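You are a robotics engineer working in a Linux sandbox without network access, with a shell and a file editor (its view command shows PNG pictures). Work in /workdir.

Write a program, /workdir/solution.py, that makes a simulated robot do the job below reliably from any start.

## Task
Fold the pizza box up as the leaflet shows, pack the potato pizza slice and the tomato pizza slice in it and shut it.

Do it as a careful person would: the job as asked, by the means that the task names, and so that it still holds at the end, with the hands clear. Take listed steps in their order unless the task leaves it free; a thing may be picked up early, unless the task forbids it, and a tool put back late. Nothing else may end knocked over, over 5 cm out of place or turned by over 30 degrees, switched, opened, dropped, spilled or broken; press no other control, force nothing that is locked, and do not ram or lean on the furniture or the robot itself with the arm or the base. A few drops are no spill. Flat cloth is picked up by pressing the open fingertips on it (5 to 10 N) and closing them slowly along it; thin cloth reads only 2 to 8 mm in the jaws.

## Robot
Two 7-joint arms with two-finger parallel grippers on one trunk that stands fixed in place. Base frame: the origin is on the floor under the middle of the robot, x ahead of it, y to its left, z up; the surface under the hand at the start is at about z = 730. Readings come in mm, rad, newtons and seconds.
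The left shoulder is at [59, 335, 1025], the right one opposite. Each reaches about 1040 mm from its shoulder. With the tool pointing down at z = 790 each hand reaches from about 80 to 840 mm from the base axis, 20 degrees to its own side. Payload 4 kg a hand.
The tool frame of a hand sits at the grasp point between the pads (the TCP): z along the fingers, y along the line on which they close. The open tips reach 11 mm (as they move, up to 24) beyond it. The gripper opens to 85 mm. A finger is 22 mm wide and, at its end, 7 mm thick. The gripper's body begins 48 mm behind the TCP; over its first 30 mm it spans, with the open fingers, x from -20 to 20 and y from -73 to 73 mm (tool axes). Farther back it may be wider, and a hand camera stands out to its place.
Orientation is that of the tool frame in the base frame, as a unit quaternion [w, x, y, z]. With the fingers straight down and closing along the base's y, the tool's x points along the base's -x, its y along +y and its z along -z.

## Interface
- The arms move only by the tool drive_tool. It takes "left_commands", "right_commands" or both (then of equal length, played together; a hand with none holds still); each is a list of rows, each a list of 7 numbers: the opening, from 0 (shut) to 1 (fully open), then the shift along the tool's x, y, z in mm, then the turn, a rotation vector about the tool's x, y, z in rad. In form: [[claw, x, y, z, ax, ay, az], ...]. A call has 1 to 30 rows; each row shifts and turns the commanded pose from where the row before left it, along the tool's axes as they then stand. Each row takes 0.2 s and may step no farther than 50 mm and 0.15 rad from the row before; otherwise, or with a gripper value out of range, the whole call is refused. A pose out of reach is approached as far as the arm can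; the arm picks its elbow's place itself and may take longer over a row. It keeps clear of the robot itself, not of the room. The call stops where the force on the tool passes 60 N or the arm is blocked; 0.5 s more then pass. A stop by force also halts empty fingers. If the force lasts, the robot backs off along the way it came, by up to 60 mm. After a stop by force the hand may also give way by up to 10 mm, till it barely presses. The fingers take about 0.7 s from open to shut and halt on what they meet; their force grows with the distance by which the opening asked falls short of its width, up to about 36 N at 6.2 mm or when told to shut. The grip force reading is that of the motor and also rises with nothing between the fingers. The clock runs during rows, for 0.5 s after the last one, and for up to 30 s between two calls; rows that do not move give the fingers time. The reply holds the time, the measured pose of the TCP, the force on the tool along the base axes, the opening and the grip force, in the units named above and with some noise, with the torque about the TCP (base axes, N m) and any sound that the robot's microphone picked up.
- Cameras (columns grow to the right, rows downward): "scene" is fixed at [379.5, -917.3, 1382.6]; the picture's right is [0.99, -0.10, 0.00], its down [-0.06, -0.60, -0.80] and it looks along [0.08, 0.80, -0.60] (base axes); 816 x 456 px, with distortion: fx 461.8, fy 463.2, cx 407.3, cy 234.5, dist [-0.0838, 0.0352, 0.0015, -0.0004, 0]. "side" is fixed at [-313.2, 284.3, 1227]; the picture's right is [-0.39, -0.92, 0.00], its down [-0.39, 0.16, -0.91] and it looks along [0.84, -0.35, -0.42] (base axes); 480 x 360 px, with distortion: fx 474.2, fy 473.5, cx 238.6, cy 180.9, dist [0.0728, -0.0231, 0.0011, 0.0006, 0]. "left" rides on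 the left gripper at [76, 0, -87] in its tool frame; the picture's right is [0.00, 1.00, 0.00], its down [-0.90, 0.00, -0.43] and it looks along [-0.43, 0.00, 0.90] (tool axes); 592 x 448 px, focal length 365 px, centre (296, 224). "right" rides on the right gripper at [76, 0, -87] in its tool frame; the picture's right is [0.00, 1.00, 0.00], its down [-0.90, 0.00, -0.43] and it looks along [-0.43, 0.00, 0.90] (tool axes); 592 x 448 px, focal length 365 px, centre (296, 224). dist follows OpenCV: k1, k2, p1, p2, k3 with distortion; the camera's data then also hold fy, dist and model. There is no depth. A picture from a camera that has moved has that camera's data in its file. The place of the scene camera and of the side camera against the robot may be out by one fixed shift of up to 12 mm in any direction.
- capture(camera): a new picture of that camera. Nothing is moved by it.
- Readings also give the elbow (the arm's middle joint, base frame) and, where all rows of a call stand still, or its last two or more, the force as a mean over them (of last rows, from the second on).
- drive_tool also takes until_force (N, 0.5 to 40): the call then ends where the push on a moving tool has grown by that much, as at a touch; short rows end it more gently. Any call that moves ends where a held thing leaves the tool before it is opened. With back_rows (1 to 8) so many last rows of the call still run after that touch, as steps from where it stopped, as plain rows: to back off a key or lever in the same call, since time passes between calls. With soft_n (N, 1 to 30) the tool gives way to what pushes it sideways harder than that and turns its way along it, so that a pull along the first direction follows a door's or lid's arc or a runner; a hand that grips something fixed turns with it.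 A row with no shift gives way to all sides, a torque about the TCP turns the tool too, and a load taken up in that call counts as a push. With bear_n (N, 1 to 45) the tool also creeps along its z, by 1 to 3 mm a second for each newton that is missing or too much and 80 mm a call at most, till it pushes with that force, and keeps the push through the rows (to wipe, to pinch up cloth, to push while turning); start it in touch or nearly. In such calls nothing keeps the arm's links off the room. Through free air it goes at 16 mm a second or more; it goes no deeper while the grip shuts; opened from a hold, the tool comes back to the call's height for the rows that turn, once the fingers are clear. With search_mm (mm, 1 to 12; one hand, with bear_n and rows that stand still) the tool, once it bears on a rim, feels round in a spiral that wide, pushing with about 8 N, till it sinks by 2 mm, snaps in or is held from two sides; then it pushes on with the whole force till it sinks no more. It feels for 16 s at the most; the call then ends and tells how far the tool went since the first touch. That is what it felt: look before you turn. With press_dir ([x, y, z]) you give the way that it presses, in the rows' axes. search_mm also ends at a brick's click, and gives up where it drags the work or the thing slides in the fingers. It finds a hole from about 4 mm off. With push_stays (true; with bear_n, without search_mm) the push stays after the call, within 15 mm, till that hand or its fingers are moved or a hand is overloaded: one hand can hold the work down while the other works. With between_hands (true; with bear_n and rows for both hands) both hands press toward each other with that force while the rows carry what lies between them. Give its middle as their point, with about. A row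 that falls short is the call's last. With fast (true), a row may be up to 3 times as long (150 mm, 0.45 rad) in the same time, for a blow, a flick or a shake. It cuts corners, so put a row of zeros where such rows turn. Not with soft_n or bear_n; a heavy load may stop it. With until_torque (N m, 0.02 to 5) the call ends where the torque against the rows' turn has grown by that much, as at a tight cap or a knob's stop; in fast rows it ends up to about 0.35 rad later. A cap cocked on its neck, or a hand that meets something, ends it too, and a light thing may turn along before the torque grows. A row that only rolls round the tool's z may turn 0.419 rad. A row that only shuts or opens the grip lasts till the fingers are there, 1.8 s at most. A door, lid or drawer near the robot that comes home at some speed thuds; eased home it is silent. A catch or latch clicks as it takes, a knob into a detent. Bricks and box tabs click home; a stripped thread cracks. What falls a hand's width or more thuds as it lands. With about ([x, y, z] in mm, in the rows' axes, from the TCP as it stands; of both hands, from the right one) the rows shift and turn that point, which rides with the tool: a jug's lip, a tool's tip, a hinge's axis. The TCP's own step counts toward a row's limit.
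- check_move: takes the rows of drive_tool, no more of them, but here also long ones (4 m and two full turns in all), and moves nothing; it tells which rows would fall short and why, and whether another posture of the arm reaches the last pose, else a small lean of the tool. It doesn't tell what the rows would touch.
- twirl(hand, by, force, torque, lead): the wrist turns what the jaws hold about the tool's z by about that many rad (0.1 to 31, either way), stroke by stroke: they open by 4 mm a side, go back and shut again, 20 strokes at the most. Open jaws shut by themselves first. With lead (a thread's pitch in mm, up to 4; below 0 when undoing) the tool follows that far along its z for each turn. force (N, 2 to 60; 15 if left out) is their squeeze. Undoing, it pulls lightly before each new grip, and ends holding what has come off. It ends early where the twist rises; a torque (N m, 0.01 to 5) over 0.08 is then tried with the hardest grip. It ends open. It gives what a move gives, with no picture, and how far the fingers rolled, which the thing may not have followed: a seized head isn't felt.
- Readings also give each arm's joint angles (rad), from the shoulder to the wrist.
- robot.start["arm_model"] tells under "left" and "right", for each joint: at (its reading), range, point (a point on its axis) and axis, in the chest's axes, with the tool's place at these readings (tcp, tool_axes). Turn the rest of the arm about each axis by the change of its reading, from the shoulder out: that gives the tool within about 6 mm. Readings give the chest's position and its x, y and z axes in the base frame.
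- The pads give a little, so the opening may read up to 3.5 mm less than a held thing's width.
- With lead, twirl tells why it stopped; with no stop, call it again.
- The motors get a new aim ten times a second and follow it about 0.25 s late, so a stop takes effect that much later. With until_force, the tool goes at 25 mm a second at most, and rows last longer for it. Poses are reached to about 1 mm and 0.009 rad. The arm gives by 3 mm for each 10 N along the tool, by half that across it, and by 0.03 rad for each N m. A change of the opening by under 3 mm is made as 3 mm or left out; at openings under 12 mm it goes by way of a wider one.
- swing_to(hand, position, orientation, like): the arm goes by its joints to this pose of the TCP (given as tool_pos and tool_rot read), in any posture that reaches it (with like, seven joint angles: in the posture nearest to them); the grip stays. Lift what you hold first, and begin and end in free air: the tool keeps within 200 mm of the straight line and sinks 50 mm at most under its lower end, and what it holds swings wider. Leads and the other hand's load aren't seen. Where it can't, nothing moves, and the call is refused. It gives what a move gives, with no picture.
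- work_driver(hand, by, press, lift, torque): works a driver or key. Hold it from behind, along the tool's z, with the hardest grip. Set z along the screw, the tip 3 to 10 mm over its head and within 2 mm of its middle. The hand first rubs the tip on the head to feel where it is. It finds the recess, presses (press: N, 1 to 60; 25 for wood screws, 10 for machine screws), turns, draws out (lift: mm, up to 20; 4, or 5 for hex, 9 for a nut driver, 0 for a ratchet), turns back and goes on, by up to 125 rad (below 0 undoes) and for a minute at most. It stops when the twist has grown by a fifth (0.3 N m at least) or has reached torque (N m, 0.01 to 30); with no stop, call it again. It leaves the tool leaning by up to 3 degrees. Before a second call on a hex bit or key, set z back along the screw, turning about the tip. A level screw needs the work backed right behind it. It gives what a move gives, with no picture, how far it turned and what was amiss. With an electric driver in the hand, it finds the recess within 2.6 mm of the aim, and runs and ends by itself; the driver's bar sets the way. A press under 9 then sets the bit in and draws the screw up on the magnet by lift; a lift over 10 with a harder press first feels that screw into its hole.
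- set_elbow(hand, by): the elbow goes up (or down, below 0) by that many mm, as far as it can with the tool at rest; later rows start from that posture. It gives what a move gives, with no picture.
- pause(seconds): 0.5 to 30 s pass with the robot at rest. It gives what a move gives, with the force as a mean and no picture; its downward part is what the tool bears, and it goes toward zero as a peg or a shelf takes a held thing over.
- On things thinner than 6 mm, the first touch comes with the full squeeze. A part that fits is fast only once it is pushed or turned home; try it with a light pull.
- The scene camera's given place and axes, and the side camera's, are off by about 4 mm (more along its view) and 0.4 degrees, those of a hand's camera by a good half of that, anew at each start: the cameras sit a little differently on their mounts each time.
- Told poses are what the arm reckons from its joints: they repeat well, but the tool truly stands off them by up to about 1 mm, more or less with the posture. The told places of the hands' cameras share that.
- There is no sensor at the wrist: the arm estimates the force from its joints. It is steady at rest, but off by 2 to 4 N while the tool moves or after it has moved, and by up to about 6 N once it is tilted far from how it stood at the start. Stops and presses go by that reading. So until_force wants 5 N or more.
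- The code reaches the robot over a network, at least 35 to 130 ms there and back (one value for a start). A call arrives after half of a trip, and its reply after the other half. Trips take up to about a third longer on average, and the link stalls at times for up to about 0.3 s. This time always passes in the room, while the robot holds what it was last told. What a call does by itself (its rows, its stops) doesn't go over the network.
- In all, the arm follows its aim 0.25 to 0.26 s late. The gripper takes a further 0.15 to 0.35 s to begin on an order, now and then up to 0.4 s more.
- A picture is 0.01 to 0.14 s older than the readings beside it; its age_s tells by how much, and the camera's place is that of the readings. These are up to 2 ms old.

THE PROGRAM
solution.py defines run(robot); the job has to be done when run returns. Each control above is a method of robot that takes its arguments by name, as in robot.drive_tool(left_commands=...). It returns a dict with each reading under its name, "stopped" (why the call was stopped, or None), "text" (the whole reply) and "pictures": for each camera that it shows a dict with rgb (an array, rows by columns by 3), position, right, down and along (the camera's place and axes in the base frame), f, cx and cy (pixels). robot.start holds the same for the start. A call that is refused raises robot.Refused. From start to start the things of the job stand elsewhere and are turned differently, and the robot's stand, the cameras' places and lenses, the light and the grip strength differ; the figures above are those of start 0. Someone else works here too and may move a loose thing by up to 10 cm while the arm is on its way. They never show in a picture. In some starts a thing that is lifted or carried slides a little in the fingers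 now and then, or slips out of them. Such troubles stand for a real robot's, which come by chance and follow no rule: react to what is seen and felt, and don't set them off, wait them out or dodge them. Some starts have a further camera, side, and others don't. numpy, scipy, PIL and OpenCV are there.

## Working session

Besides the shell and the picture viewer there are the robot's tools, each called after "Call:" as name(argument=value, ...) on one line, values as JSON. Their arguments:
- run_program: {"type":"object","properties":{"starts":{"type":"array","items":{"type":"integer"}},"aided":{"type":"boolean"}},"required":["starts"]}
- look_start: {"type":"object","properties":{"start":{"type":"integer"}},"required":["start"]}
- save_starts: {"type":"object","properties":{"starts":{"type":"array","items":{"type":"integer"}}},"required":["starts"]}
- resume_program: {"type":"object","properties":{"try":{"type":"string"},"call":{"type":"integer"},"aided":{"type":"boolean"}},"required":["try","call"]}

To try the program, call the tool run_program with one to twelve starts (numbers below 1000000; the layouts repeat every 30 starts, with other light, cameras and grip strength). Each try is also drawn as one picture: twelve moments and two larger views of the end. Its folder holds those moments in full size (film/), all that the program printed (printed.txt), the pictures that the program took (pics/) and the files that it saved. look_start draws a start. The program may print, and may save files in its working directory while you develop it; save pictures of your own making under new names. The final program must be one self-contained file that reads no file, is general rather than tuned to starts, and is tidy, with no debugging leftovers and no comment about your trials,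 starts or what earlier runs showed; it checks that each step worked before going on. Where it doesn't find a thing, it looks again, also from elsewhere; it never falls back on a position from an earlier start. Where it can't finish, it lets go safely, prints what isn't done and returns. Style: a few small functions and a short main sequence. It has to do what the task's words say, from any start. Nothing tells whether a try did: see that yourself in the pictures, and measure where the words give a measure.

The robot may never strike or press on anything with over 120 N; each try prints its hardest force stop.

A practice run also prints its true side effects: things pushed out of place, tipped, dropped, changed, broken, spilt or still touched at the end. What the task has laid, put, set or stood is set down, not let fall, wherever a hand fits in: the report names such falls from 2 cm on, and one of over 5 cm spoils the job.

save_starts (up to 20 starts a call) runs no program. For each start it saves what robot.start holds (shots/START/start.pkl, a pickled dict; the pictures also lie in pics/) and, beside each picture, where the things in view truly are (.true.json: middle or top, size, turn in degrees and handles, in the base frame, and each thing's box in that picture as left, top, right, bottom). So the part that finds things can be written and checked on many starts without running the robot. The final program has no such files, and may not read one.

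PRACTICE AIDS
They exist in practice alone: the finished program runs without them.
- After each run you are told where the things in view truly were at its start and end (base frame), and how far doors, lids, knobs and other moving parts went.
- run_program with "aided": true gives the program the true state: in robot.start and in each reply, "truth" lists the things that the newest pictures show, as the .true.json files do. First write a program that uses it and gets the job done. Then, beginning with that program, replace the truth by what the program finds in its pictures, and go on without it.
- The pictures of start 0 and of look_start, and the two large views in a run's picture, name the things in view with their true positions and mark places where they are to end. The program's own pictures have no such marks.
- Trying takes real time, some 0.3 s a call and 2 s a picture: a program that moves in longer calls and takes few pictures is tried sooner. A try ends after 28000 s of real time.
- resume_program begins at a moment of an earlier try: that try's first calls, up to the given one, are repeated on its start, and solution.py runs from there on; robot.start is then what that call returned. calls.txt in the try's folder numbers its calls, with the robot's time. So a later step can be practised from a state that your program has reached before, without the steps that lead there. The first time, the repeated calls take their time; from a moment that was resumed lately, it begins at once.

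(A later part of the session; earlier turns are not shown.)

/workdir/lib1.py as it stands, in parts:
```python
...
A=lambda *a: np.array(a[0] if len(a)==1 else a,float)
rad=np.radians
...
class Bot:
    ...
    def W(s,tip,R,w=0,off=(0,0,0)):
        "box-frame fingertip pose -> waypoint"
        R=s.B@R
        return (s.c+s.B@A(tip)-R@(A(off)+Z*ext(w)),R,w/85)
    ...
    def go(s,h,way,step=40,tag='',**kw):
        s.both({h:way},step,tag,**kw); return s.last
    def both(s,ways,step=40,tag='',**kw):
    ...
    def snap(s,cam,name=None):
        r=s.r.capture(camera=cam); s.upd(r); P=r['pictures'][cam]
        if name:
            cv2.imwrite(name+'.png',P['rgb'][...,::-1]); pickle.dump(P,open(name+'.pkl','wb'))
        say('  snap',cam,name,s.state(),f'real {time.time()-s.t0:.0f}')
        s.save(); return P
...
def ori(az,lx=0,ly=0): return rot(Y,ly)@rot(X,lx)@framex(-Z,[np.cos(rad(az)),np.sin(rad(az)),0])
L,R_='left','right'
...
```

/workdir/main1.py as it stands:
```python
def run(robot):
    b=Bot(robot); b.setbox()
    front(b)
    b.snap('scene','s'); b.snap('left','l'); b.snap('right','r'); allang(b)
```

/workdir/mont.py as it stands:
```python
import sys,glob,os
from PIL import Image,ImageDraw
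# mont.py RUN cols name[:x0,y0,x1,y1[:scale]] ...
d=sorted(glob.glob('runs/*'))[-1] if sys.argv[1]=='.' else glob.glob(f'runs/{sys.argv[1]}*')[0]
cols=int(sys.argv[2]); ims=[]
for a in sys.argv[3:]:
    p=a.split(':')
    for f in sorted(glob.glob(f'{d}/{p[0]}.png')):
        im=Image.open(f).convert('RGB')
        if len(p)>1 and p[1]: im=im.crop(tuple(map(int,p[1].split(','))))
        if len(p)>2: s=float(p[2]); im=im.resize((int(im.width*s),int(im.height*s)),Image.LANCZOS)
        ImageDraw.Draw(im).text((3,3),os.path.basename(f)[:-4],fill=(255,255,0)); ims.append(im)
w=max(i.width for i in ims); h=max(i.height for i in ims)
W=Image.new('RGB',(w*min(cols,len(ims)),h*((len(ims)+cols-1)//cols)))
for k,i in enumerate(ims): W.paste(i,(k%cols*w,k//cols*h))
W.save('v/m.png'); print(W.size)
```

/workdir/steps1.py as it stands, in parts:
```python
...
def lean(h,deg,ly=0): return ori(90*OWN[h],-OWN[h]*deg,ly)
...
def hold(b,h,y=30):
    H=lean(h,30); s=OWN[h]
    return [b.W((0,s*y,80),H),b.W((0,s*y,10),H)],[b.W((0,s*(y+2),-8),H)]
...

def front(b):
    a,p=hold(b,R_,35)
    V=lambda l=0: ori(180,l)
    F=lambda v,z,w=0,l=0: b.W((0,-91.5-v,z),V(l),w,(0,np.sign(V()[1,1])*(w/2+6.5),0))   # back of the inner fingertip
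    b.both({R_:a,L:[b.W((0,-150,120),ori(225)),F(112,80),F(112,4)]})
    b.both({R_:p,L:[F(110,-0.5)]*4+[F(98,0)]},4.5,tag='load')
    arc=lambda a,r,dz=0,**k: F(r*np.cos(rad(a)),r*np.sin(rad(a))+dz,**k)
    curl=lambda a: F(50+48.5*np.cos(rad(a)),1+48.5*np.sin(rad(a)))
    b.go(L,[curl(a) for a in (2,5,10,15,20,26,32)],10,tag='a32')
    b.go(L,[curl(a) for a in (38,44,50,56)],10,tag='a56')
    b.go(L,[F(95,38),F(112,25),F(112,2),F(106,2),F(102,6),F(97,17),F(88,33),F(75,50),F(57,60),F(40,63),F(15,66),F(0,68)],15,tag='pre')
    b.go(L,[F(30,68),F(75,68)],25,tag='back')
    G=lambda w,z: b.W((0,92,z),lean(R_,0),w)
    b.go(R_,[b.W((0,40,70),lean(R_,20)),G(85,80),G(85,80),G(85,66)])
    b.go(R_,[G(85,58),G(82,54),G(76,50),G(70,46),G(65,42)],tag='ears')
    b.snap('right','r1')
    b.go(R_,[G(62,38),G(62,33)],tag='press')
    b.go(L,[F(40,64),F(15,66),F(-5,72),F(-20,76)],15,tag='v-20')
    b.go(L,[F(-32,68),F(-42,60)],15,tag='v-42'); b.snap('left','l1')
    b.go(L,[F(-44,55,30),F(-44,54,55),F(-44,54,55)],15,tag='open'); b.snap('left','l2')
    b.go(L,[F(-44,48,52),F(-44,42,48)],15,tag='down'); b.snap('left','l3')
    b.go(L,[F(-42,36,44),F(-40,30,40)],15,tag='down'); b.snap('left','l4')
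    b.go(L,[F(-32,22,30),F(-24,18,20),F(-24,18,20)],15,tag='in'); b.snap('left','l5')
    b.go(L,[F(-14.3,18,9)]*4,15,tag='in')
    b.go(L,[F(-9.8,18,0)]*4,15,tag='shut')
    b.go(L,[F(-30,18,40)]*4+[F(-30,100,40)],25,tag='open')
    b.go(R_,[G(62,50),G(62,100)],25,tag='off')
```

View /workdir/v/m.png

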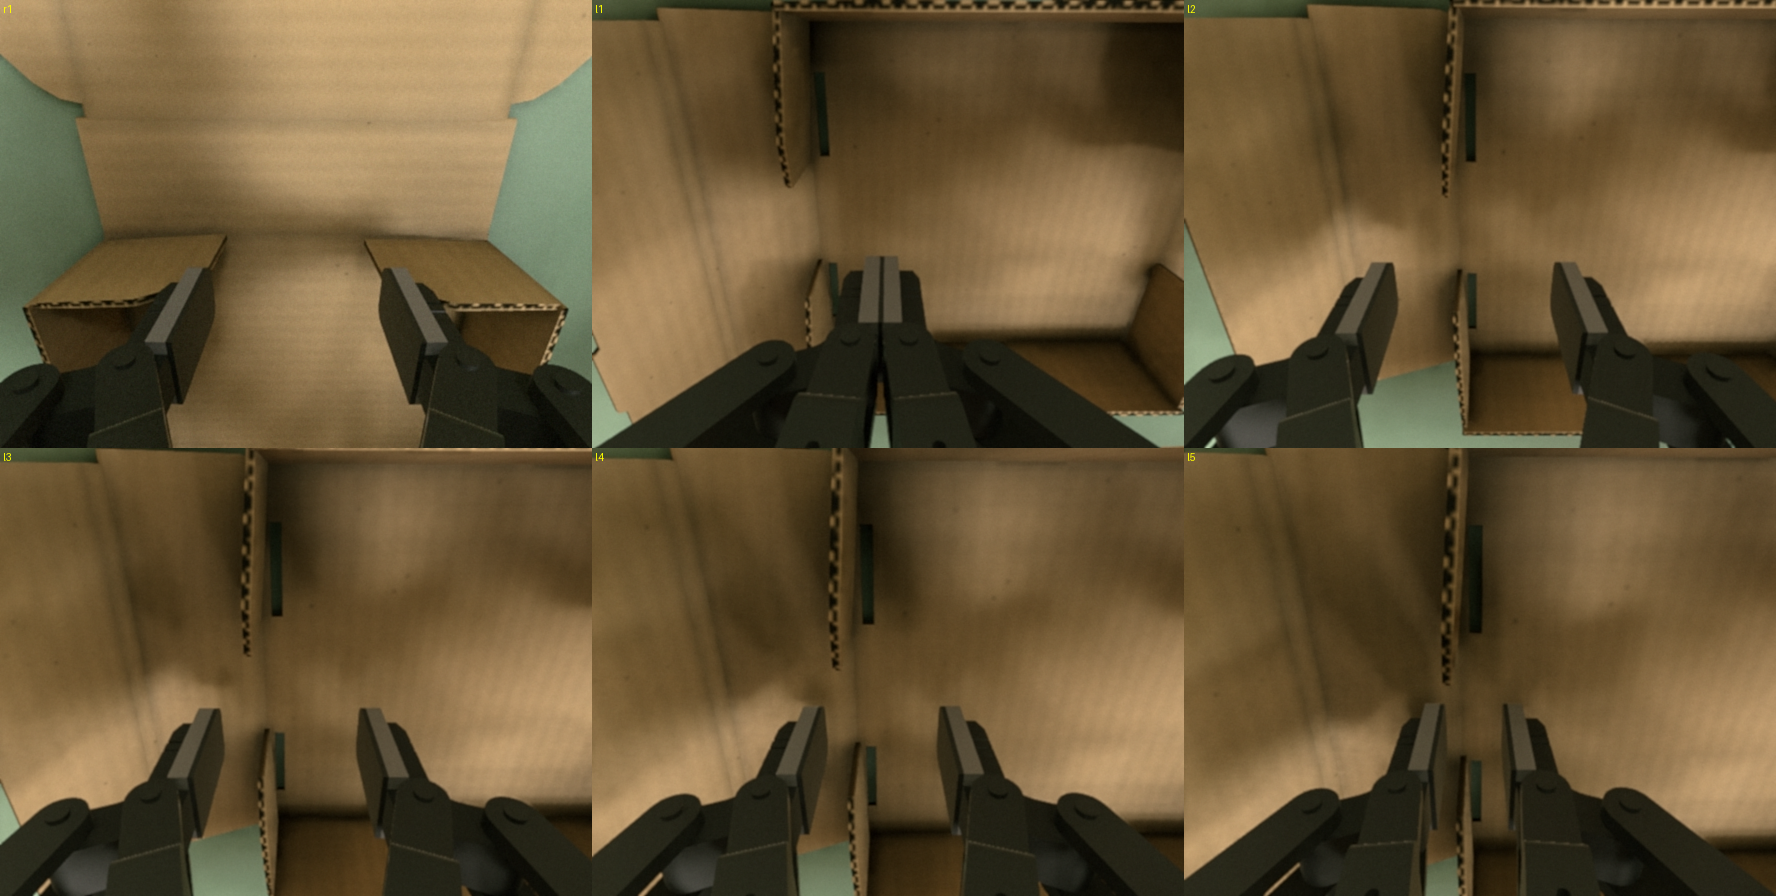

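```bash
cd /workdir && python3 - <<'E'
s=open('steps1.py').read()
s=s.replace("F(57,60),F(40,63),F(15,66),F(0,68)],15,tag='pre')","F(57,60),F(45,58)],15,tag='pre')\n    b.go(L,[F(42,45),F(36,34)],15,tag='pre2')\n    b.go(L,[F(20,36),F(1,38),F(1,38),F(1,38)],15,tag='pre3')")
s=s.replace("b.go(L,[F(30,68),F(75,68)],25,tag='back')","b.go(L,[F(25,36),F(50,30),F(55,64)],15,tag='back')")
s=s.replace("    b.snap('right','r1')\n","").replace("G(62,38),G(62,33)","G(62,38),G(62,33),G(62,27)")
s=s.replace("F(-5,72),F(-20,76)],15,tag='v-20')","F(-5,72),F(-20,76)],15,tag='v-20'); b.snap('left','l0')")
open('steps1.py','w').write(s)
E
cat lib1.py steps1.py main1.py > solution.py
```

```text
(no output)
```

Call:
resume_program(try="017_start8", call=45, aided=true)

```text
start 8: the program ran to its end; ended at 143 s after 30 calls; force stops 0; side effects: none; picture: runs/020_start8/film.png
truly, at the start (base frame, mm): pizza box middle [477.0, -117.0, 731.0], turned 177.0 degrees; potato pizza slice middle [441.0, 232.0, 754.0], turned -17.0 degrees; pizza box inside top [477.0, -119.0, 733.0], turned 177.0 degrees; tomato pizza slice middle [526.0, 202.0, 754.0], turned -22.0 degrees; small serving board middle [483.0, 217.0, 736.0], turned -19.0 degrees; pizza box inner wall middle [486.0, 56.0, 731.0], turned to 0.0 degrees (shut 90.0, open 0.0); pizza box left side middle [588.0, -123.0, 731.0], turned to 0.0 degrees (shut 90.0, open 0.0); pizza box back wall middle [471.0, -234.0, 731.0], turned to -0.0 degrees (shut 90.0, open 0.0); pizza box left back ear middle [582.0, -239.0, 731.0], turned to 0.0 degrees (shut 90.0, open 0.0); pizza box wall top middle [484.0, 28.0, 731.0], turned to -0.0 degrees (shut 90.0, open 0.0); pizza box front wall middle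 [483.0, 0.0, 731.0], turned to -0.0 degrees (shut 90.0, open 0.0); pizza box right side middle [365.0, -111.0, 731.0], turned to 0.0 degrees (shut 90.0, open 0.0); pizza box left front ear middle [594.0, -5.0, 731.0], turned to -0.0 degrees (shut 90.0, open 0.0); pizza box right back ear middle [360.0, -228.0, 731.0], turned to 0.0 degrees (shut 90.0, open 0.0); pizza box lid middle [465.0, -345.0, 731.0], turned to 0.0 degrees (shut 90.0, open 0.0); pizza box right front ear middle [371.0, 6.0, 731.0], turned to -0.0 degrees (shut 90.0, open 0.0)
truly, at the end (base frame, mm): pizza box middle [478.0, -124.0, 732.0], turned 177.0 degrees; potato pizza slice middle [441.0, 232.0, 754.0], turned -17.0 degrees; pizza box inside top [478.0, -126.0, 733.0], turned 177.0 degrees; tomato pizza slice middle [526.0, 202.0, 754.0], turned -22.0 degrees; pizza box right back ear middle [409.0, -210.0, 762.0], turned to 87.0 degrees (shut 90.0, open 0.0); pizza box left back ear middle [538.0, -218.0, 762.0], turned to 84.3 degrees (shut 90.0, open 0.0); pizza box inner wall middle [487.0, 26.0, 764.0], turned to 6.5 degrees (shut 90.0, open 0.0); pizza box right front ear middle [420.0, -31.0, 763.0], turned to 86.5 degrees (shut 90.0, open 0.0); pizza box left front ear middle [547.0, -36.0, 762.0], turned to 84.0 degrees (shut 90.0, open 0.0); pizza box back wall middle [472.0, -241.0, 731.0], turned to -0.0 degrees (shut 90.0, open 0.0); pizza box front wall middle [485.0, -7.0, 733.0], turned to 2.9 degrees (shut 90.0, open 0.0); pizza box wall top middle [486.0, 19.0, 737.0], turned to 65.6 degrees (shut 90.0, open 0.0); pizza box left side middle [571.0, -129.0, 756.0], turned to 76.8 degrees (shut 90.0, open 0.0); pizza box right side middle [386.0, -119.0, 756.0], turned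 to 76.7 degrees (shut 90.0, open 0.0); pizza box lid middle [466.0, -352.0, 731.0], turned to 0.0 degrees (shut 90.0, open 0.0); pizza box right lid wing middle [364.0, -350.0, 732.0], turned to 0.2 degrees (shut 90.0, open 0.0)
truly, parts that move: pizza box inner wall turns from 90 (shut) to 0 (open) degrees: 0 at the start, 0 to 19.6 on the way, 6.5 at the end; pizza box left side turns from 90 (shut) to 0 (open) degrees: 0 at the start, 0 to 91.9 on the way, 76.8 at the end; pizza box back wall turns from 90 (shut) to 0 (open) degrees: -0 at the start, -0 to 0.2 on the way, -0 at the end; pizza box left back ear turns from 90 (shut) to 0 (open) degrees: 0 at the start, 0 to 85.3 on the way, 84.3 at the end; pizza box wall top turns from 90 (shut) to 0 (open) degrees: -0 at the start, -0 to 128.2 on the way, 65.6 at the end; pizza box front wall turns from 90 (shut) to 0 (open) degrees: -0 at the start, -0 to 18.9 on the way, 2.9 at the end; pizza box right side turns from 90 (shut) to 0 (open) degrees: 0 at the start, 0 to 91.9 on the way, 76.7 at the end; pizza box left front ear turns from 90 (shut) to 0 (open) degrees: -0 at the start, -0 to 89.3 on the way, 84 at the end
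```

```bash
cd /workdir && cat $(ls -d runs/* | tail -1)/log.txt | cut -c1-240 | grep -v snap | tail -n +5; python3 mont.py . 3 'l[0-5]::0.8'
```

```text
[114.6] a56 L t(0,-181,43) e(0,-5,2) F(3,-9,4) w0.0 |  box=-1,-0,1 y177 IW=20 WT=34 FW=-0
[118.4] pre L t(1,-145,58) e(1,-2,0) F(-0,-3,1) w0.0 |  box=-1,-0,1 y177 IW=18 WT=64 FW=19
[119.3] pre2 L t(0,-135,36) e(0,-1,2) F(-1,-4,3) w0.0 |  box=-1,-0,1 y177 IW=15 WT=100 FW=4
[121.1] pre3 L t(0,-99,39) e(1,-0,1) F(0,-3,2) w0.0 |  box=-1,1,1 y177 IW=13 FW=10 WT=128 RFE=89 LFE=89
[123.2] back L t(0,-153,65) e(0,-0,1) F(-1,-1,-1) w0.0 |  box=-1,-0,1 y177 IW=6 WT=66 FW=6 RFE=87 LFE=84
[125.2]  R t(-0,93,68) e(-0,1,2) F(1,0,1) w85.0 |  box=-1,2,1 y177
[126.7] ears R t(-0,92,44) e(-0,0,3) F(0,0,4) w61.2 |  box=-1,2,1 y177 RS=86 LS=86
[127.9] press R t(-1,93,35) e(-1,1,7) F(1,1,13) w64.0 |  box=-1,2,1 y177 FW=2 LS=92 RS=92
[130.4] v-20 L t(0,-79,77) e(0,-1,1) F(-0,-1,-1) w0.0 |  box=-1,2,1 y177
[131.5] v-42 L t(-0,-57,60) e(-0,-1,0) F(0,-1,-1) w0.0 |  box=-1,2,1 y177
[133.5] open L t(-0,-82,54) e(-0,-1,-0) F(-1,1,-1) w55.4 |  box=-1,2,1 y177
[134.5] down L t(0,-78,42) e(1,-0,-0) F(-1,-1,-0) w48.0 |  box=-1,2,1 y177
[135.6] down L t(0,-78,30) e(0,-0,-0) F(1,-1,0) w40.2 |  box=-1,2,1 y177
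[136.8] in L t(1,-84,17) e(1,0,-1) F(-1,-1,0) w19.9 |  box=-1,2,1 y177
[138.3] in L t(0,-89,18) e(0,-0,-0) F(-0,0,-1) w8.6 |  box=-1,2,1 y177
[140.0] shut L t(1,-89,17) e(1,-0,-1) F(-0,-0,0) w0.0 |  box=-1,2,1 y177
[142.2] open L t(1,-89,100) e(1,-1,-0) F(-1,-1,-1) w40.2 |  box=-1,2,1 y177
[143.1] off R t(0,93,91) e(0,1,-9) F(1,0,1) w61.2 |  box=1,2,2 y177 RS=77 LS=77 stopped in row 3 (right hand): the held thing left the tool
ANG LS=77 RS=77 LFE=84 RFE=86 LBE=84 RBE=87 FW=3 WT=66 IW=6 BW=-0 LID=0 LW=0 RW=0
(1419, 716)
```

View /workdir/v/m.png

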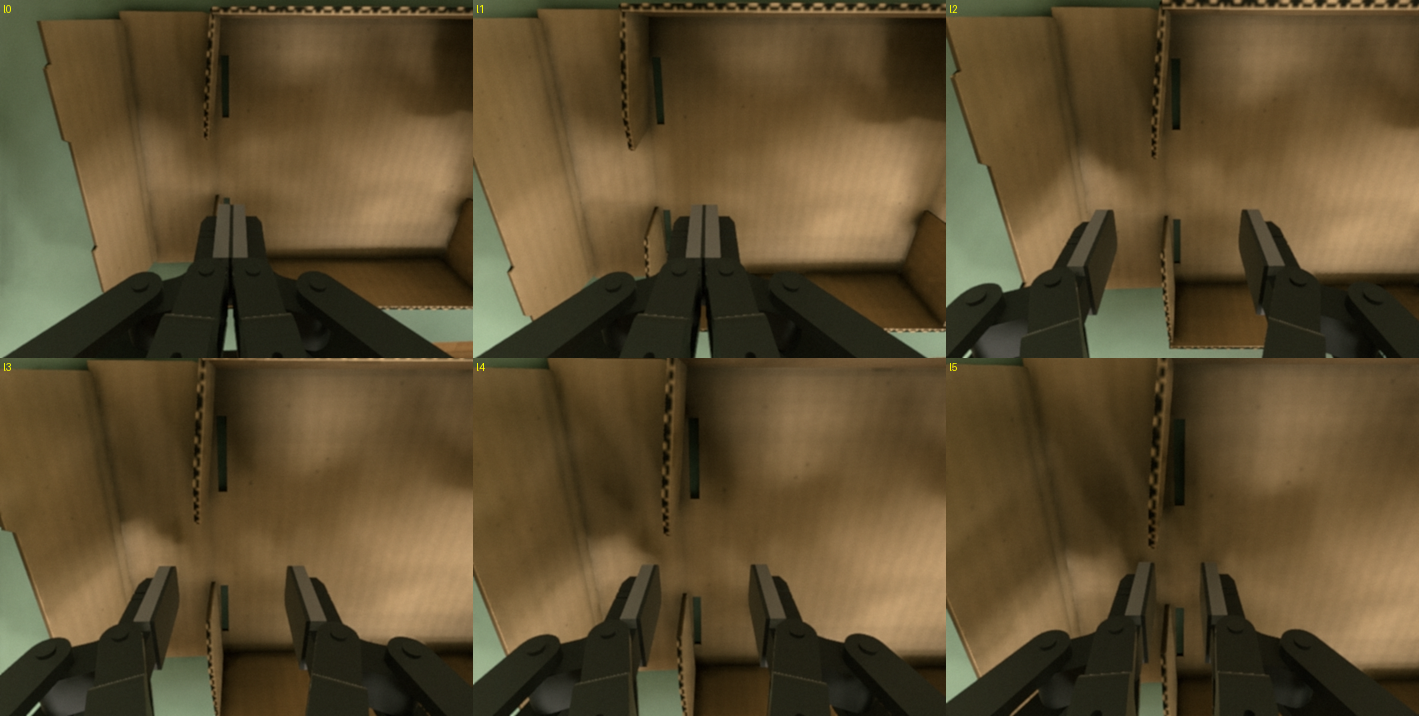

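```bash
cd /workdir && python3 - <<'E'
s=open('steps1.py').read()
old=s[s.index("    b.go(L,[F(95,38)"):]
new='''    b.go(L,[F(95,38),F(112,25),F(112,2),F(106,2),F(102,4),F(97,15),F(88,28),F(74,38),F(56,42),F(38,38),F(22,28),F(22,28)],15,tag='curl')
    b.go(L,[F(45,42),F(80,50),F(80,75)],25,tag='back')
    def K(a,w,l): return b.W((0,-91.5-a[0],a[1]),V(l),w,(0,-w/2,0))
    def K2(a,c):
        d=A(a)-A(c); return K(a,np.hypot(*d),np.degrees(np.arctan2(-d[1],d[0])))
    pol=lambda a,r: (r*np.cos(rad(a)),1.3+r*np.sin(rad(a)))
    b.go(L,[K((95,60),70,40),K((75,25),70,40),K((63,7),70,40)],25,tag='under')
    b.go(L,[K(pol(7,49),70,40)],5,tag='load')
    b.go(L,[K(pol(a,49),70,40) for a in (12,18,25,32,40)],15,tag='f40'); b.snap('left','l0')
    b.go(L,[K(pol(a,49),70,40) for a in (50,60,70,78)],15,tag='f78')
    b.go(L,[K(pol(a,50),70,40) for a in (60,45,30,20)],15,tag='back')
    G=lambda w,z: b.W((0,92,z),lean(R_,0),w)
    b.go(R_,[b.W((0,40,70),lean(R_,20)),G(85,80),G(85,80),G(85,66)])
    b.go(R_,[G(85,58),G(82,54),G(76,50),G(70,46),G(66,42),G(66,36),G(66,30),G(66,24)],tag='ears')
    b.go(L,[K(pol(a,42),70,40) for a in (25,35,48,60,72)],15,tag='f72')
    b.go(L,[K((6,41),70,43),K((0,40),70,45)],15,tag='f90'); b.snap('left','l1')
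    b.go(L,[K2((0,40),(-33,73)),K2((0,40),(-33,73)),K2((0,39),(-37,63))],15,tag='over')
    b.go(L,[K2((0,38),(-39,52))],15,tag='flat'); b.snap('left','l2')
    b.go(L,[K2((0,36),(-38,42))],15,tag='d1'); b.snap('left','l3')
    b.go(L,[K2((0,31),(-33,31))],15,tag='d2'); b.snap('left','l4')
    b.go(L,[K2((0,24),(-24,24)),K2((0,20),(-16,20))],15,tag='d3'); b.snap('left','l5')
    b.go(L,[K((1.3,18),9,0)]*4,15,tag='in')
    b.go(L,[K((-3.3,18),0,0)]*4,15,tag='shut')
    b.go(L,[K((16,18),40,0)]*4+[K((16,100),40,0)],25,tag='open')
    b.go(R_,[G(66,50),G(66,100)],25,tag='off')
'''
s=s.replace(old,new)
open('steps1.py','w').write(s)
E
cat lib1.py steps1.py main1.py > solution.py
```

```text
(no output)
```

Call:
resume_program(try="017_start8", call=45, aided=true)

```text
start 8: the program ran to its end; ended at 152 s after 33 calls; force stops 0; side effects: none; picture: runs/021_start8/film.png
truly, at the start (base frame, mm): pizza box middle [477.0, -117.0, 731.0], turned 177.0 degrees; potato pizza slice middle [441.0, 232.0, 754.0], turned -17.0 degrees; pizza box inside top [477.0, -119.0, 733.0], turned 177.0 degrees; tomato pizza slice middle [526.0, 202.0, 754.0], turned -22.0 degrees; small serving board middle [483.0, 217.0, 736.0], turned -19.0 degrees; pizza box inner wall middle [486.0, 56.0, 731.0], turned to 0.0 degrees (shut 90.0, open 0.0); pizza box left side middle [588.0, -123.0, 731.0], turned to 0.0 degrees (shut 90.0, open 0.0); pizza box back wall middle [471.0, -234.0, 731.0], turned to -0.0 degrees (shut 90.0, open 0.0); pizza box left back ear middle [582.0, -239.0, 731.0], turned to 0.0 degrees (shut 90.0, open 0.0); pizza box wall top middle [484.0, 28.0, 731.0], turned to -0.0 degrees (shut 90.0, open 0.0); pizza box front wall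 middle [483.0, 0.0, 731.0], turned to -0.0 degrees (shut 90.0, open 0.0); pizza box right side middle [365.0, -111.0, 731.0], turned to 0.0 degrees (shut 90.0, open 0.0); pizza box left front ear middle [594.0, -5.0, 731.0], turned to -0.0 degrees (shut 90.0, open 0.0); pizza box right back ear middle [360.0, -228.0, 731.0], turned to 0.0 degrees (shut 90.0, open 0.0); pizza box lid middle [465.0, -345.0, 731.0], turned to 0.0 degrees (shut 90.0, open 0.0); pizza box right front ear middle [371.0, 6.0, 731.0], turned to -0.0 degrees (shut 90.0, open 0.0)
truly, at the end (base frame, mm): pizza box middle [476.0, -167.0, 732.0], turned 177.0 degrees; potato pizza slice middle [441.0, 232.0, 754.0], turned -17.0 degrees; pizza box inside top [476.0, -168.0, 733.0], turned 177.0 degrees; tomato pizza slice middle [526.0, 202.0, 754.0], turned -22.0 degrees; pizza box inner wall middle [483.0, -29.0, 784.0], turned to 3.6 degrees (shut 90.0, open 0.0); pizza box wall top middle [483.0, -30.0, 756.0], turned to 62.0 degrees (shut 90.0, open 0.0); pizza box front wall middle [482.0, -52.0, 742.0], turned to 24.4 degrees (shut 90.0, open 0.0); pizza box right back ear middle [407.0, -253.0, 762.0], turned to 87.3 degrees (shut 90.0, open 0.0); pizza box left back ear middle [536.0, -261.0, 762.0], turned to 84.8 degrees (shut 90.0, open 0.0); pizza box left front ear middle [545.0, -79.0, 763.0], turned to 83.9 degrees (shut 90.0, open 0.0); pizza box right front ear middle [417.0, -74.0, 763.0], turned to 86.4 degrees (shut 90.0, open 0.0); pizza box back wall middle [470.0, -283.0, 732.0], turned to -0.1 degrees (shut 90.0, open 0.0); pizza box right side middle [384.0, -162.0, 756.0], turned to 76.6 degrees (shut 90.0, open 0.0); pizza box left side middle [568.0, -172.0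, 756.0], turned to 76.7 degrees (shut 90.0, open 0.0); pizza box lid middle [464.0, -395.0, 731.0], turned to 0.1 degrees (shut 90.0, open 0.0); pizza box right lid wing middle [363.0, -393.0, 732.0], turned to 0.2 degrees (shut 90.0, open 0.0)
truly, parts that move: pizza box inner wall turns from 90 (shut) to 0 (open) degrees: 0 at the start, 0 to 19.2 on the way, 3.6 at the end; pizza box left side turns from 90 (shut) to 0 (open) degrees: 0 at the start, 0 to 92 on the way, 76.7 at the end; pizza box back wall turns from 90 (shut) to 0 (open) degrees: -0 at the start, -0.1 to 0.2 on the way, -0.1 at the end; pizza box left back ear turns from 90 (shut) to 0 (open) degrees: 0 at the start, 0 to 120.1 on the way, 84.8 at the end; pizza box wall top turns from 90 (shut) to 0 (open) degrees: -0 at the start, -0 to 122.5 on the way, 62 at the end; pizza box front wall turns from 90 (shut) to 0 (open) degrees: -0 at the start, -0 to 72.3 on the way, 24.4 at the end; pizza box right side turns from 90 (shut) to 0 (open) degrees: 0 at the start, 0 to 92 on the way, 76.6 at the end; pizza box left front ear turns from 90 (shut) to 0 (open) degrees: -0 at the start, -0 to 91.6 on the way, 83.9 at the end
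```

```bash
cd /workdir && cat $(ls -d runs/* | tail -1)/log.txt | cut -c1-240 | grep -v snap | tail -n +5; python3 mont.py . 3 'l[0-5]::0.8'
```

```text
[114.6] a56 L t(0,-180,43) e(0,-5,2) F(1,-8,4) w0.0 |  box=-1,-0,1 y177 IW=19 WT=35 FW=-0
[119.2] curl L t(0,-121,29) e(1,-1,1) F(-1,-5,1) w0.0 |  box=-1,-0,1 y177 IW=15 WT=122 FW=4
[121.6] back L t(0,-178,75) e(0,-0,-0) F(-0,-1,0) w0.0 |  box=-1,-0,1 y177 IW=6 WT=62 FW=1
[123.8] under L t(0,-129,29) e(0,-1,-0) F(-0,-3,-1) w70.6 |  box=-1,-0,1 y177
[124.9] load L t(0,-117,29) e(0,-3,-1) F(-2,-9,-0) w71.4 |  box=-1,-0,1 y177 WT=63
[126.5] f40 L t(0,-107,54) e(0,-4,-1) F(-1,-8,-1) w71.4 |  box=-1,1,1 y177 WT=71 FW=29
[127.9] f78 L t(-0,-77,74) e(-0,-2,2) F(-0,-9,3) w71.4 |  box=-1,1,1 y177 WT=69 FW=72 RFE=92 LFE=92
[129.6] back L t(-0,-112,41) e(-0,0,0) F(-1,-3,-0) w70.6 |  box=-1,1,1 y177 WT=62 FW=24 RFE=87 LFE=84
[131.6]  R t(0,93,68) e(0,1,2) F(1,0,2) w85.0 |  box=-0,2,1 y177
[134.3] ears R t(-1,93,31) e(-1,1,7) F(1,1,12) w68.2 |  box=-0,2,1 y177 FW=17 LS=91 RS=92
[136.3] f72 L t(-0,-80,64) e(-0,-2,0) F(-0,-6,-1) w71.0 |  box=-1,18,1 y177 FW=49 RBE=104 LBE=102 RFE=88 LFE=88 LS=92
[137.3] f90 L t(-0,-67,65) e(-0,0,-0) F(-2,-5,-1) w70.6 |  box=-1,37,1 y177 FW=42 RBE=123 LBE=120
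[138.7] over L t(-0,-74,50) e(-0,-1,-1) F(-2,-4,-1) w44.5 |  box=1,42,2 y177 FW=33 LBE=85 RBE=88 LFE=84 RFE=87 LS=77 RS=77 stopped in row 4 (right hand): the held thing left the tool
[140.4] flat L t(-0,-73,45) e(-0,-1,0) F(-1,-2,0) w41.3 |  box=2,44,2 y177
[142.7] d1 L t(1,-73,39) e(0,-0,0) F(0,-1,-0) w38.2 |  box=2,44,2 y177
[144.4] d2 L t(0,-75,32) e(0,-0,1) F(0,-1,-0) w33.1 |  box=2,44,2 y177
[145.5] d3 L t(1,-84,20) e(1,-1,0) F(-1,0,-1) w16.4 |  box=2,45,2 y177 FW=30
[146.9] in L t(1,-88,21) e(1,-0,3) F(1,-0,3) w11.3 |  box=2,42,2 y177 IW=5 WT=67 FW=29
[148.3] shut L t(0,-88,23) e(0,-0,5) F(3,-2,7) w9.8 |  box=1,42,2 y177 IW=2 WT=66 FW=31
[150.5] open L t(1,-88,100) e(1,-0,0) F(-1,-1,-1) w39.8 |  box=1,45,2 y177 IW=4 WT=62 FW=24
[152.0] off R t(0,93,102) e(0,1,2) F(0,-0,1) w64.7 |  box=1,45,2 y177
ANG LS=77 RS=77 LFE=84 RFE=86 LBE=85 RBE=87 FW=24 WT=62 IW=4 BW=-0 LID=0 LW=0 RW=0
(1419, 716)
```

View /workdir/v/m.png

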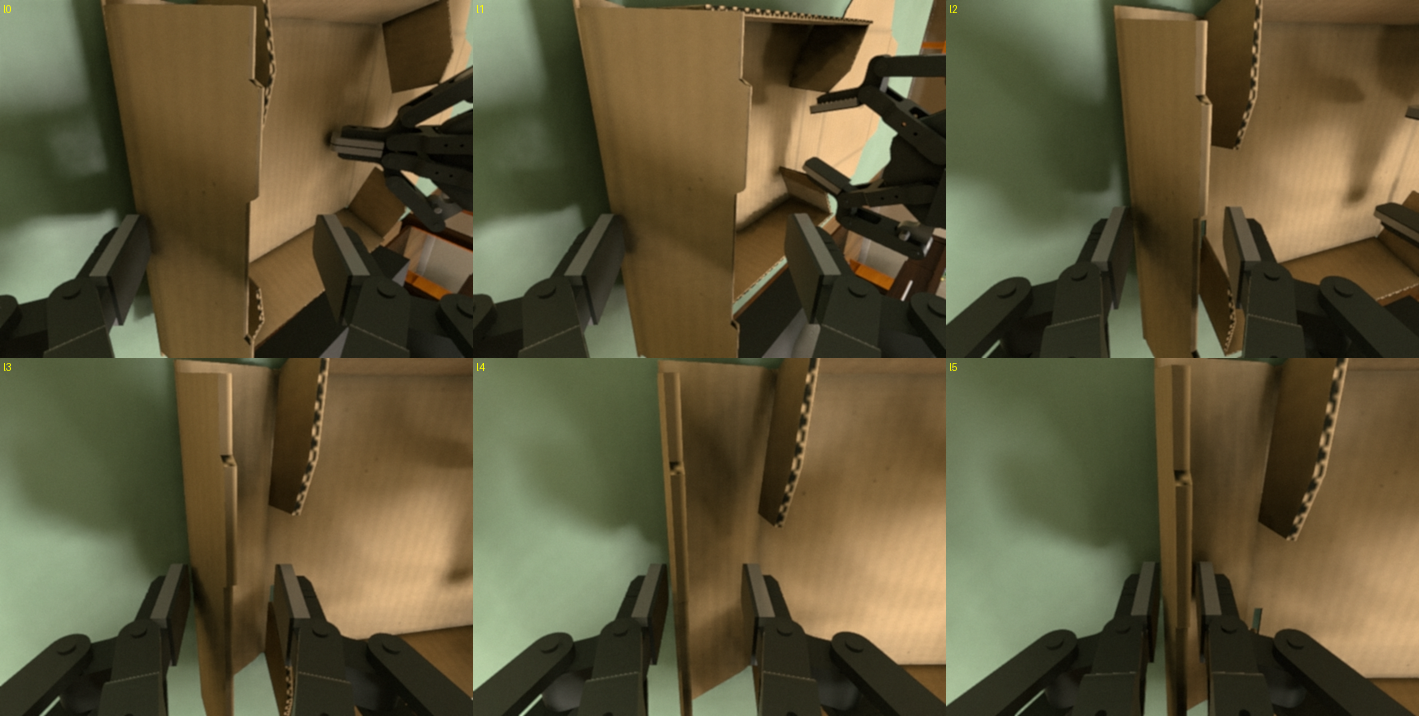

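```bash
cd /workdir && python3 - <<'E'
s=open('steps1.py').read()
s=s[:s.index("def front(b):")]
s+='''
def front(b):
    a,p=hold(b,R_,35)
    V=lambda l=0: ori(180,l)
    F=lambda v,z,w=0,l=0: b.W((0,-91.5-v,z),V(l),w,(0,w/2+6.5,0))   # back of the inner fingertip
    T=lambda z,dy=0: b.W((0,-145+dy,z),lean(R_,35),0,(11,0,0))
    b.both({R_:[T(110,40),T(90),T(8)],L:[b.W((0,-220,120),ori(225)),F(112,80),F(112,4)]})
    b.both({R_:[T(2),T(-14)],L:[F(110,-0.5)]*5+[F(96,0)]},4.5,tag='load')
    curl=lambda a,r=39.5,dz=1: F(56.5+r*np.cos(rad(a)),dz+r*np.sin(rad(a)))
    b.go(L,[curl(a) for a in (2,5,10,15,20,26)],10,tag='a26')
    b.go(L,[curl(a) for a in (31,36)],10,tag='a36'); b.snap('left','l0')
    b.go(L,[F(102,22),F(112,15),F(112,1),F(107,1)],15,tag='reseat')
    b.go(R_,[T(20,10),T(90,30)]+a); b.go(R_,p,5)
    b.go(L,[curl(a,44,-5) for a in (12,20,30,42,55)],15,tag='c55')
    b.go(L,[curl(a,39,-2) for a in (70,85,100,115,130,130)],15,tag='c130')
    b.go(L,[F(55,40),F(90,45),F(90,75)],25,tag='back')
    def K(a,w,l): return b.W((0,-91.5-a[0],a[1]),V(l),w,(0,-w/2,0))
    def K2(a,c):
        d=A(a)-A(c); return K(a,np.hypot(*d),np.degrees(np.arctan2(-d[1],d[0])))
    pol=lambda a,r: (r*np.cos(rad(a)),1.3+r*np.sin(rad(a)))
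    b.go(L,[K((100,60),70,40),K((80,25),70,40),K((68,7),70,40)],25,tag='under')
    b.go(L,[K(pol(6,55),70,40)],5,tag='load')
    b.go(L,[K(pol(a,55),70,40) for a in (12,18,25,32,40)],15,tag='f40')
    b.go(L,[K(pol(a,r),70,40) for a,r in ((50,54),(60,52),(70,49),(78,46))],15,tag='f78')
    b.go(L,[K((4,44),70,43),K((-1,44),70,45)],15,tag='f90'); b.snap('left','l1')
    b.go(L,[K2((-1,44),(-33,79)),K2((-1,44),(-33,79)),K2((-1,42),(-36,68))],15,tag='over')
    b.go(L,[K2((-1,39),(-37,57))],15,tag='flat'); b.snap('left','l2')
    b.go(L,[K2((-1,35),(-36,47))],15,tag='d1')
    b.go(L,[K2((-1,32),(-32,38))],15,tag='d2'); b.snap('left','l3')
    b.go(L,[K2((0,27),(-22,27))],15,tag='d3'); b.snap('left','l4')
    b.go(L,[K2((0,22),(-14,22))],15,tag='d4')
    b.go(L,[K((1.3,20),9,0)]*4,15,tag='in')
    b.go(L,[K((-3.3,20),0,0)]*4,15,tag='shut'); b.snap('left','l5')
    b.go(L,[K((-3.3,8),0,0)],4,tag='push')
    b.go(L,[K((16,18),40,0)]*4+[K((16,100),40,0)],25,tag='open')
'''
open('steps1.py','w').write(s)
E
cat lib1.py steps1.py main1.py > solution.py
```

```text
(no output)
```

Call:
resume_program(try="017_start8", call=45, aided=true)

```text
start 8: the program crashed; ended at 145 s after 30 calls; force stops 1, the hardest at 66 N; side effects: pizza box is still touched; pizza box inner is still touched; picture: runs/022_start8/film.png
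truly, at the start (base frame, mm): pizza box middle [477.0, -117.0, 731.0], turned 177.0 degrees; potato pizza slice middle [441.0, 232.0, 754.0], turned -17.0 degrees; pizza box inside top [477.0, -119.0, 733.0], turned 177.0 degrees; tomato pizza slice middle [526.0, 202.0, 754.0], turned -22.0 degrees; small serving board middle [483.0, 217.0, 736.0], turned -19.0 degrees; pizza box inner wall middle [486.0, 56.0, 731.0], turned to 0.0 degrees (shut 90.0, open 0.0); pizza box left side middle [588.0, -123.0, 731.0], turned to 0.0 degrees (shut 90.0, open 0.0); pizza box back wall middle [471.0, -234.0, 731.0], turned to -0.0 degrees (shut 90.0, open 0.0); pizza box left back ear middle [582.0, -239.0, 731.0], turned to 0.0 degrees (shut 90.0, open 0.0); pizza box wall top middle [484.0, 28.0, 731.0], turned to -0.0 degrees (shut 90.0, open 0.0); pizza box front wall middle [483.0, 0.0, 731.0], turned to -0.0 degrees (shut 90.0, open 0.0); pizza box right side middle [365.0, -111.0, 731.0], turned to 0.0 degrees (shut 90.0, open 0.0); pizza box left front ear middle [594.0, -5.0, 731.0], turned to -0.0 degrees (shut 90.0, open 0.0); pizza box right back ear middle [360.0, -228.0, 731.0], turned to 0.0 degrees (shut 90.0, open 0.0); pizza box lid middle [465.0, -345.0, 731.0], turned to 0.0 degrees (shut 90.0, open 0.0); pizza box right front ear middle [371.0, 6.0, 731.0], turned to -0.0 degrees (shut 90.0, open 0.0)
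truly, at the end (base frame, mm): pizza box middle [482.0, -127.0, 731.0], turned 177.0 degrees; potato pizza slice middle [441.0, 232.0, 754.0], turned -17.0 degrees; pizza box inside top [482.0, -129.0, 733.0], turned 177.0 degrees; tomato pizza slice middle [526.0, 202.0, 754.0], turned -22.0 degrees; pizza box wall top middle [488.0, -36.0, 785.0], turned to 5.1 degrees (shut 90.0, open 0.0); pizza box inner wall middle [486.0, -61.0, 789.0], turned to 82.3 degrees (shut 90.0, open 0.0); pizza box front wall middle [488.0, -36.0, 757.0], turned to 90.2 degrees (shut 90.0, open 0.0); pizza box back wall middle [475.0, -244.0, 732.0], turned to 0.1 degrees (shut 90.0, open 0.0); pizza box right back ear middle [412.0, -213.0, 762.0], turned to 87.3 degrees (shut 90.0, open 0.0); pizza box left back ear middle [541.0, -222.0, 762.0], turned to 84.8 degrees (shut 90.0, open 0.0); pizza box right front ear middle [424.0, -38.0, 762.0], turned to 95.8 degrees (shut 90.0, open 0.0); pizza box left front ear middle [551.0, -45.0, 762.0], turned to 94.0 degrees (shut 90.0, open 0.0); pizza box right side middle [390.0, -122.0, 756.0], turned to 77.5 degrees (shut 90.0, open 0.0); pizza box left side middle [574.0, -133.0, 756.0], turned to 77.6 degrees (shut 90.0, open 0.0); pizza box lid middle [468.0, -355.0, 732.0], turned to -0.1 degrees (shut 90.0, open 0.0); pizza box right lid wing middle [367.0, -352.0, 732.0], turned to 0.2 degrees (shut 90.0, open 0.0)
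truly, parts that move: pizza box inner wall turns from 90 (shut) to 0 (open) degrees: 0 at the start, 0 to 124.9 on the way, 82.3 at the end; pizza box left side turns from 90 (shut) to 0 (open) degrees: 0 at the start, 0 to 79.4 on the way, 77.6 at the end; pizza box back wall turns from 90 (shut) to 0 (open) degrees: -0 at the start, -0 to 0.3 on the way, 0.1 at the end; pizza box left back ear turns from 90 (shut) to 0 (open) degrees: 0 at the start, 0 to 84.9 on the way, 84.8 at the end; pizza box wall top turns from 90 (shut) to 0 (open) degrees: -0 at the start, -0.2 to 15.1 on the way, 5.1 at the end; pizza box front wall turns from 90 (shut) to 0 (open) degrees: -0 at the start, -0.3 to 94.6 on the way, 90.2 at the end; pizza box right side turns from 90 (shut) to 0 (open) degrees: 0 at the start, 0 to 79.4 on the way, 77.5 at the end; pizza box left front ear turns from 90 (shut) to 0 (open) degrees: -0 at the start, -0 to 109.5 on the way, 94 at the end
force stop
```

```bash
cd /workdir && cat $(ls -d runs/* | tail -1)/log.txt | cut -c1-240 | grep -v snap | tail -n +2; python3 mont.py . 3 'l[0-5]::0.8'
```

```text
[108.6]  R t(-1,-153,16) e(-1,1,2) F(1,-0,1) w0.0 L t(-1,-210,3) e(-1,-0,-1) F(0,-1,-1) w0.0 |  box=0,0,1 y177 LFE=84 RFE=87 LS=71 RS=71 RBE=87 LBE=85
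[111.1] load R t(-1,-154,9) e(-1,0,16) F(8,7,29) w0.0 L t(-0,-202,0) e(-0,-8,0) F(0,-12,4) w0.0 |  box=0,0,2 y177
[112.9] a26 L t(-0,-199,16) e(-1,-8,-2) F(-1,-12,1) w0.0 |  box=0,0,1 y177 WT=6 IW=12
[113.8] a36 L t(-0,-196,23) e(-0,-9,-1) F(0,-13,1) w0.0 |  box=0,0,1 y177 WT=9 IW=20
[115.3] reseat L t(0,-206,0) e(0,-1,-1) F(-0,-2,0) w0.0 |  box=0,0,2 y177 WT=-0 IW=4
[117.8]  R t(-0,36,12) e(-0,1,2) F(1,0,2) w0.0 |  box=0,0,2 y177
[119.2]  R t(-0,36,8) e(-0,-1,16) F(8,1,32) w0.0 |  box=0,0,1 y177
[120.9] c55 L t(-1,-189,31) e(-1,-9,0) F(-0,-13,5) w0.0 |  box=-1,2,1 y177 IW=24 WT=15
[122.6] c130 L t(-2,-126,34) e(-2,3,6) F(-0,3,9) w0.0 |  box=-1,3,1 y177 IW=125 WT=5
[124.4] back L t(-0,-188,75) e(-0,-0,0) F(-2,0,-1) w0.0 |  box=-2,3,1 y177 IW=62 WT=2 FW=1
[127.3] under L t(-1,-134,30) e(-1,-1,0) F(-2,-3,-1) w70.6 |  box=-2,3,1 y177
[128.4] load L t(-0,-122,30) e(-0,-2,0) F(-1,-6,-1) w71.0 |  box=-2,3,1 y177
[130.0] f40 L t(-0,-110,59) e(-0,-3,-0) F(0,-7,-2) w71.0 |  box=-2,3,1 y177 WT=3 FW=30
[131.3] f78 L t(-0,-77,72) e(-0,-2,3) F(-0,-7,2) w72.2 |  box=-2,3,1 y177 IW=68 WT=5 FW=77
[132.3] f90 L t(-0,-68,71) e(-0,-1,2) F(0,-6,1) w72.5 |  box=-2,3,1 y177 IW=61 WT=4 FW=88 RFE=94 LFE=94
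[133.8] over L t(-0,-74,57) e(-0,-2,2) F(-2,-4,1) w42.9 |  box=-2,3,1 y177 WT=2 IW=66 FW=93 RFE=101 LFE=101 RS=73 LS=73
[135.2] flat L t(-1,-73,56) e(-1,-0,8) F(2,-5,9) w40.6 |  box=-2,3,1 y177 WT=5 IW=68 FW=94 RFE=105 LFE=105 RS=74 LS=74
[136.5] d1 L t(-1,-71,56) e(-1,1,15) F(5,-5,20) w38.6 |  box=-2,3,1 y177 WT=7 IW=71 RFE=107 LFE=107 RS=75 LS=75
[137.8] d2 L t(-1,-70,57) e(-1,5,22) F(7,-3,31) w32.4 |  box=-2,3,1 y177 IW=74 RFE=108 LFE=108 RS=76 LS=76
[139.4] d3 L t(-1,-69,59) e(-1,11,31) F(9,2,46) w27.3 |  box=-2,3,1 y177 IW=78 WT=8 RS=77 LS=77
[140.7] d4 L t(-1,-74,58) e(-1,10,36) F(12,0,55) w17.2 |  box=-2,3,1 y177 IW=80
[142.6] in L t(-1,-77,58) e(-1,10,38) F(13,1,58) w11.3 |  box=-2,3,1 y177 WT=9 RS=79 LS=79
[144.1] shut L t(-2,-78,58) e(-1,9,38) F(13,-1,58) w8.2 |  box=-2,3,1 y177 WT=12 IW=79 RFE=110 LFE=110
[145.1] push L t(-3,-78,60) e(-3,10,52) F(-0,-1,5) w0.0 |  box=-3,5,1 y177 WT=5 IW=82 FW=90 RFE=96 LFE=94 RS=78 LS=78 stopped in row 2 (left hand): the force on the tool passed its limit at 66 N (the readings are from after the stop)
(1419, 716)
```

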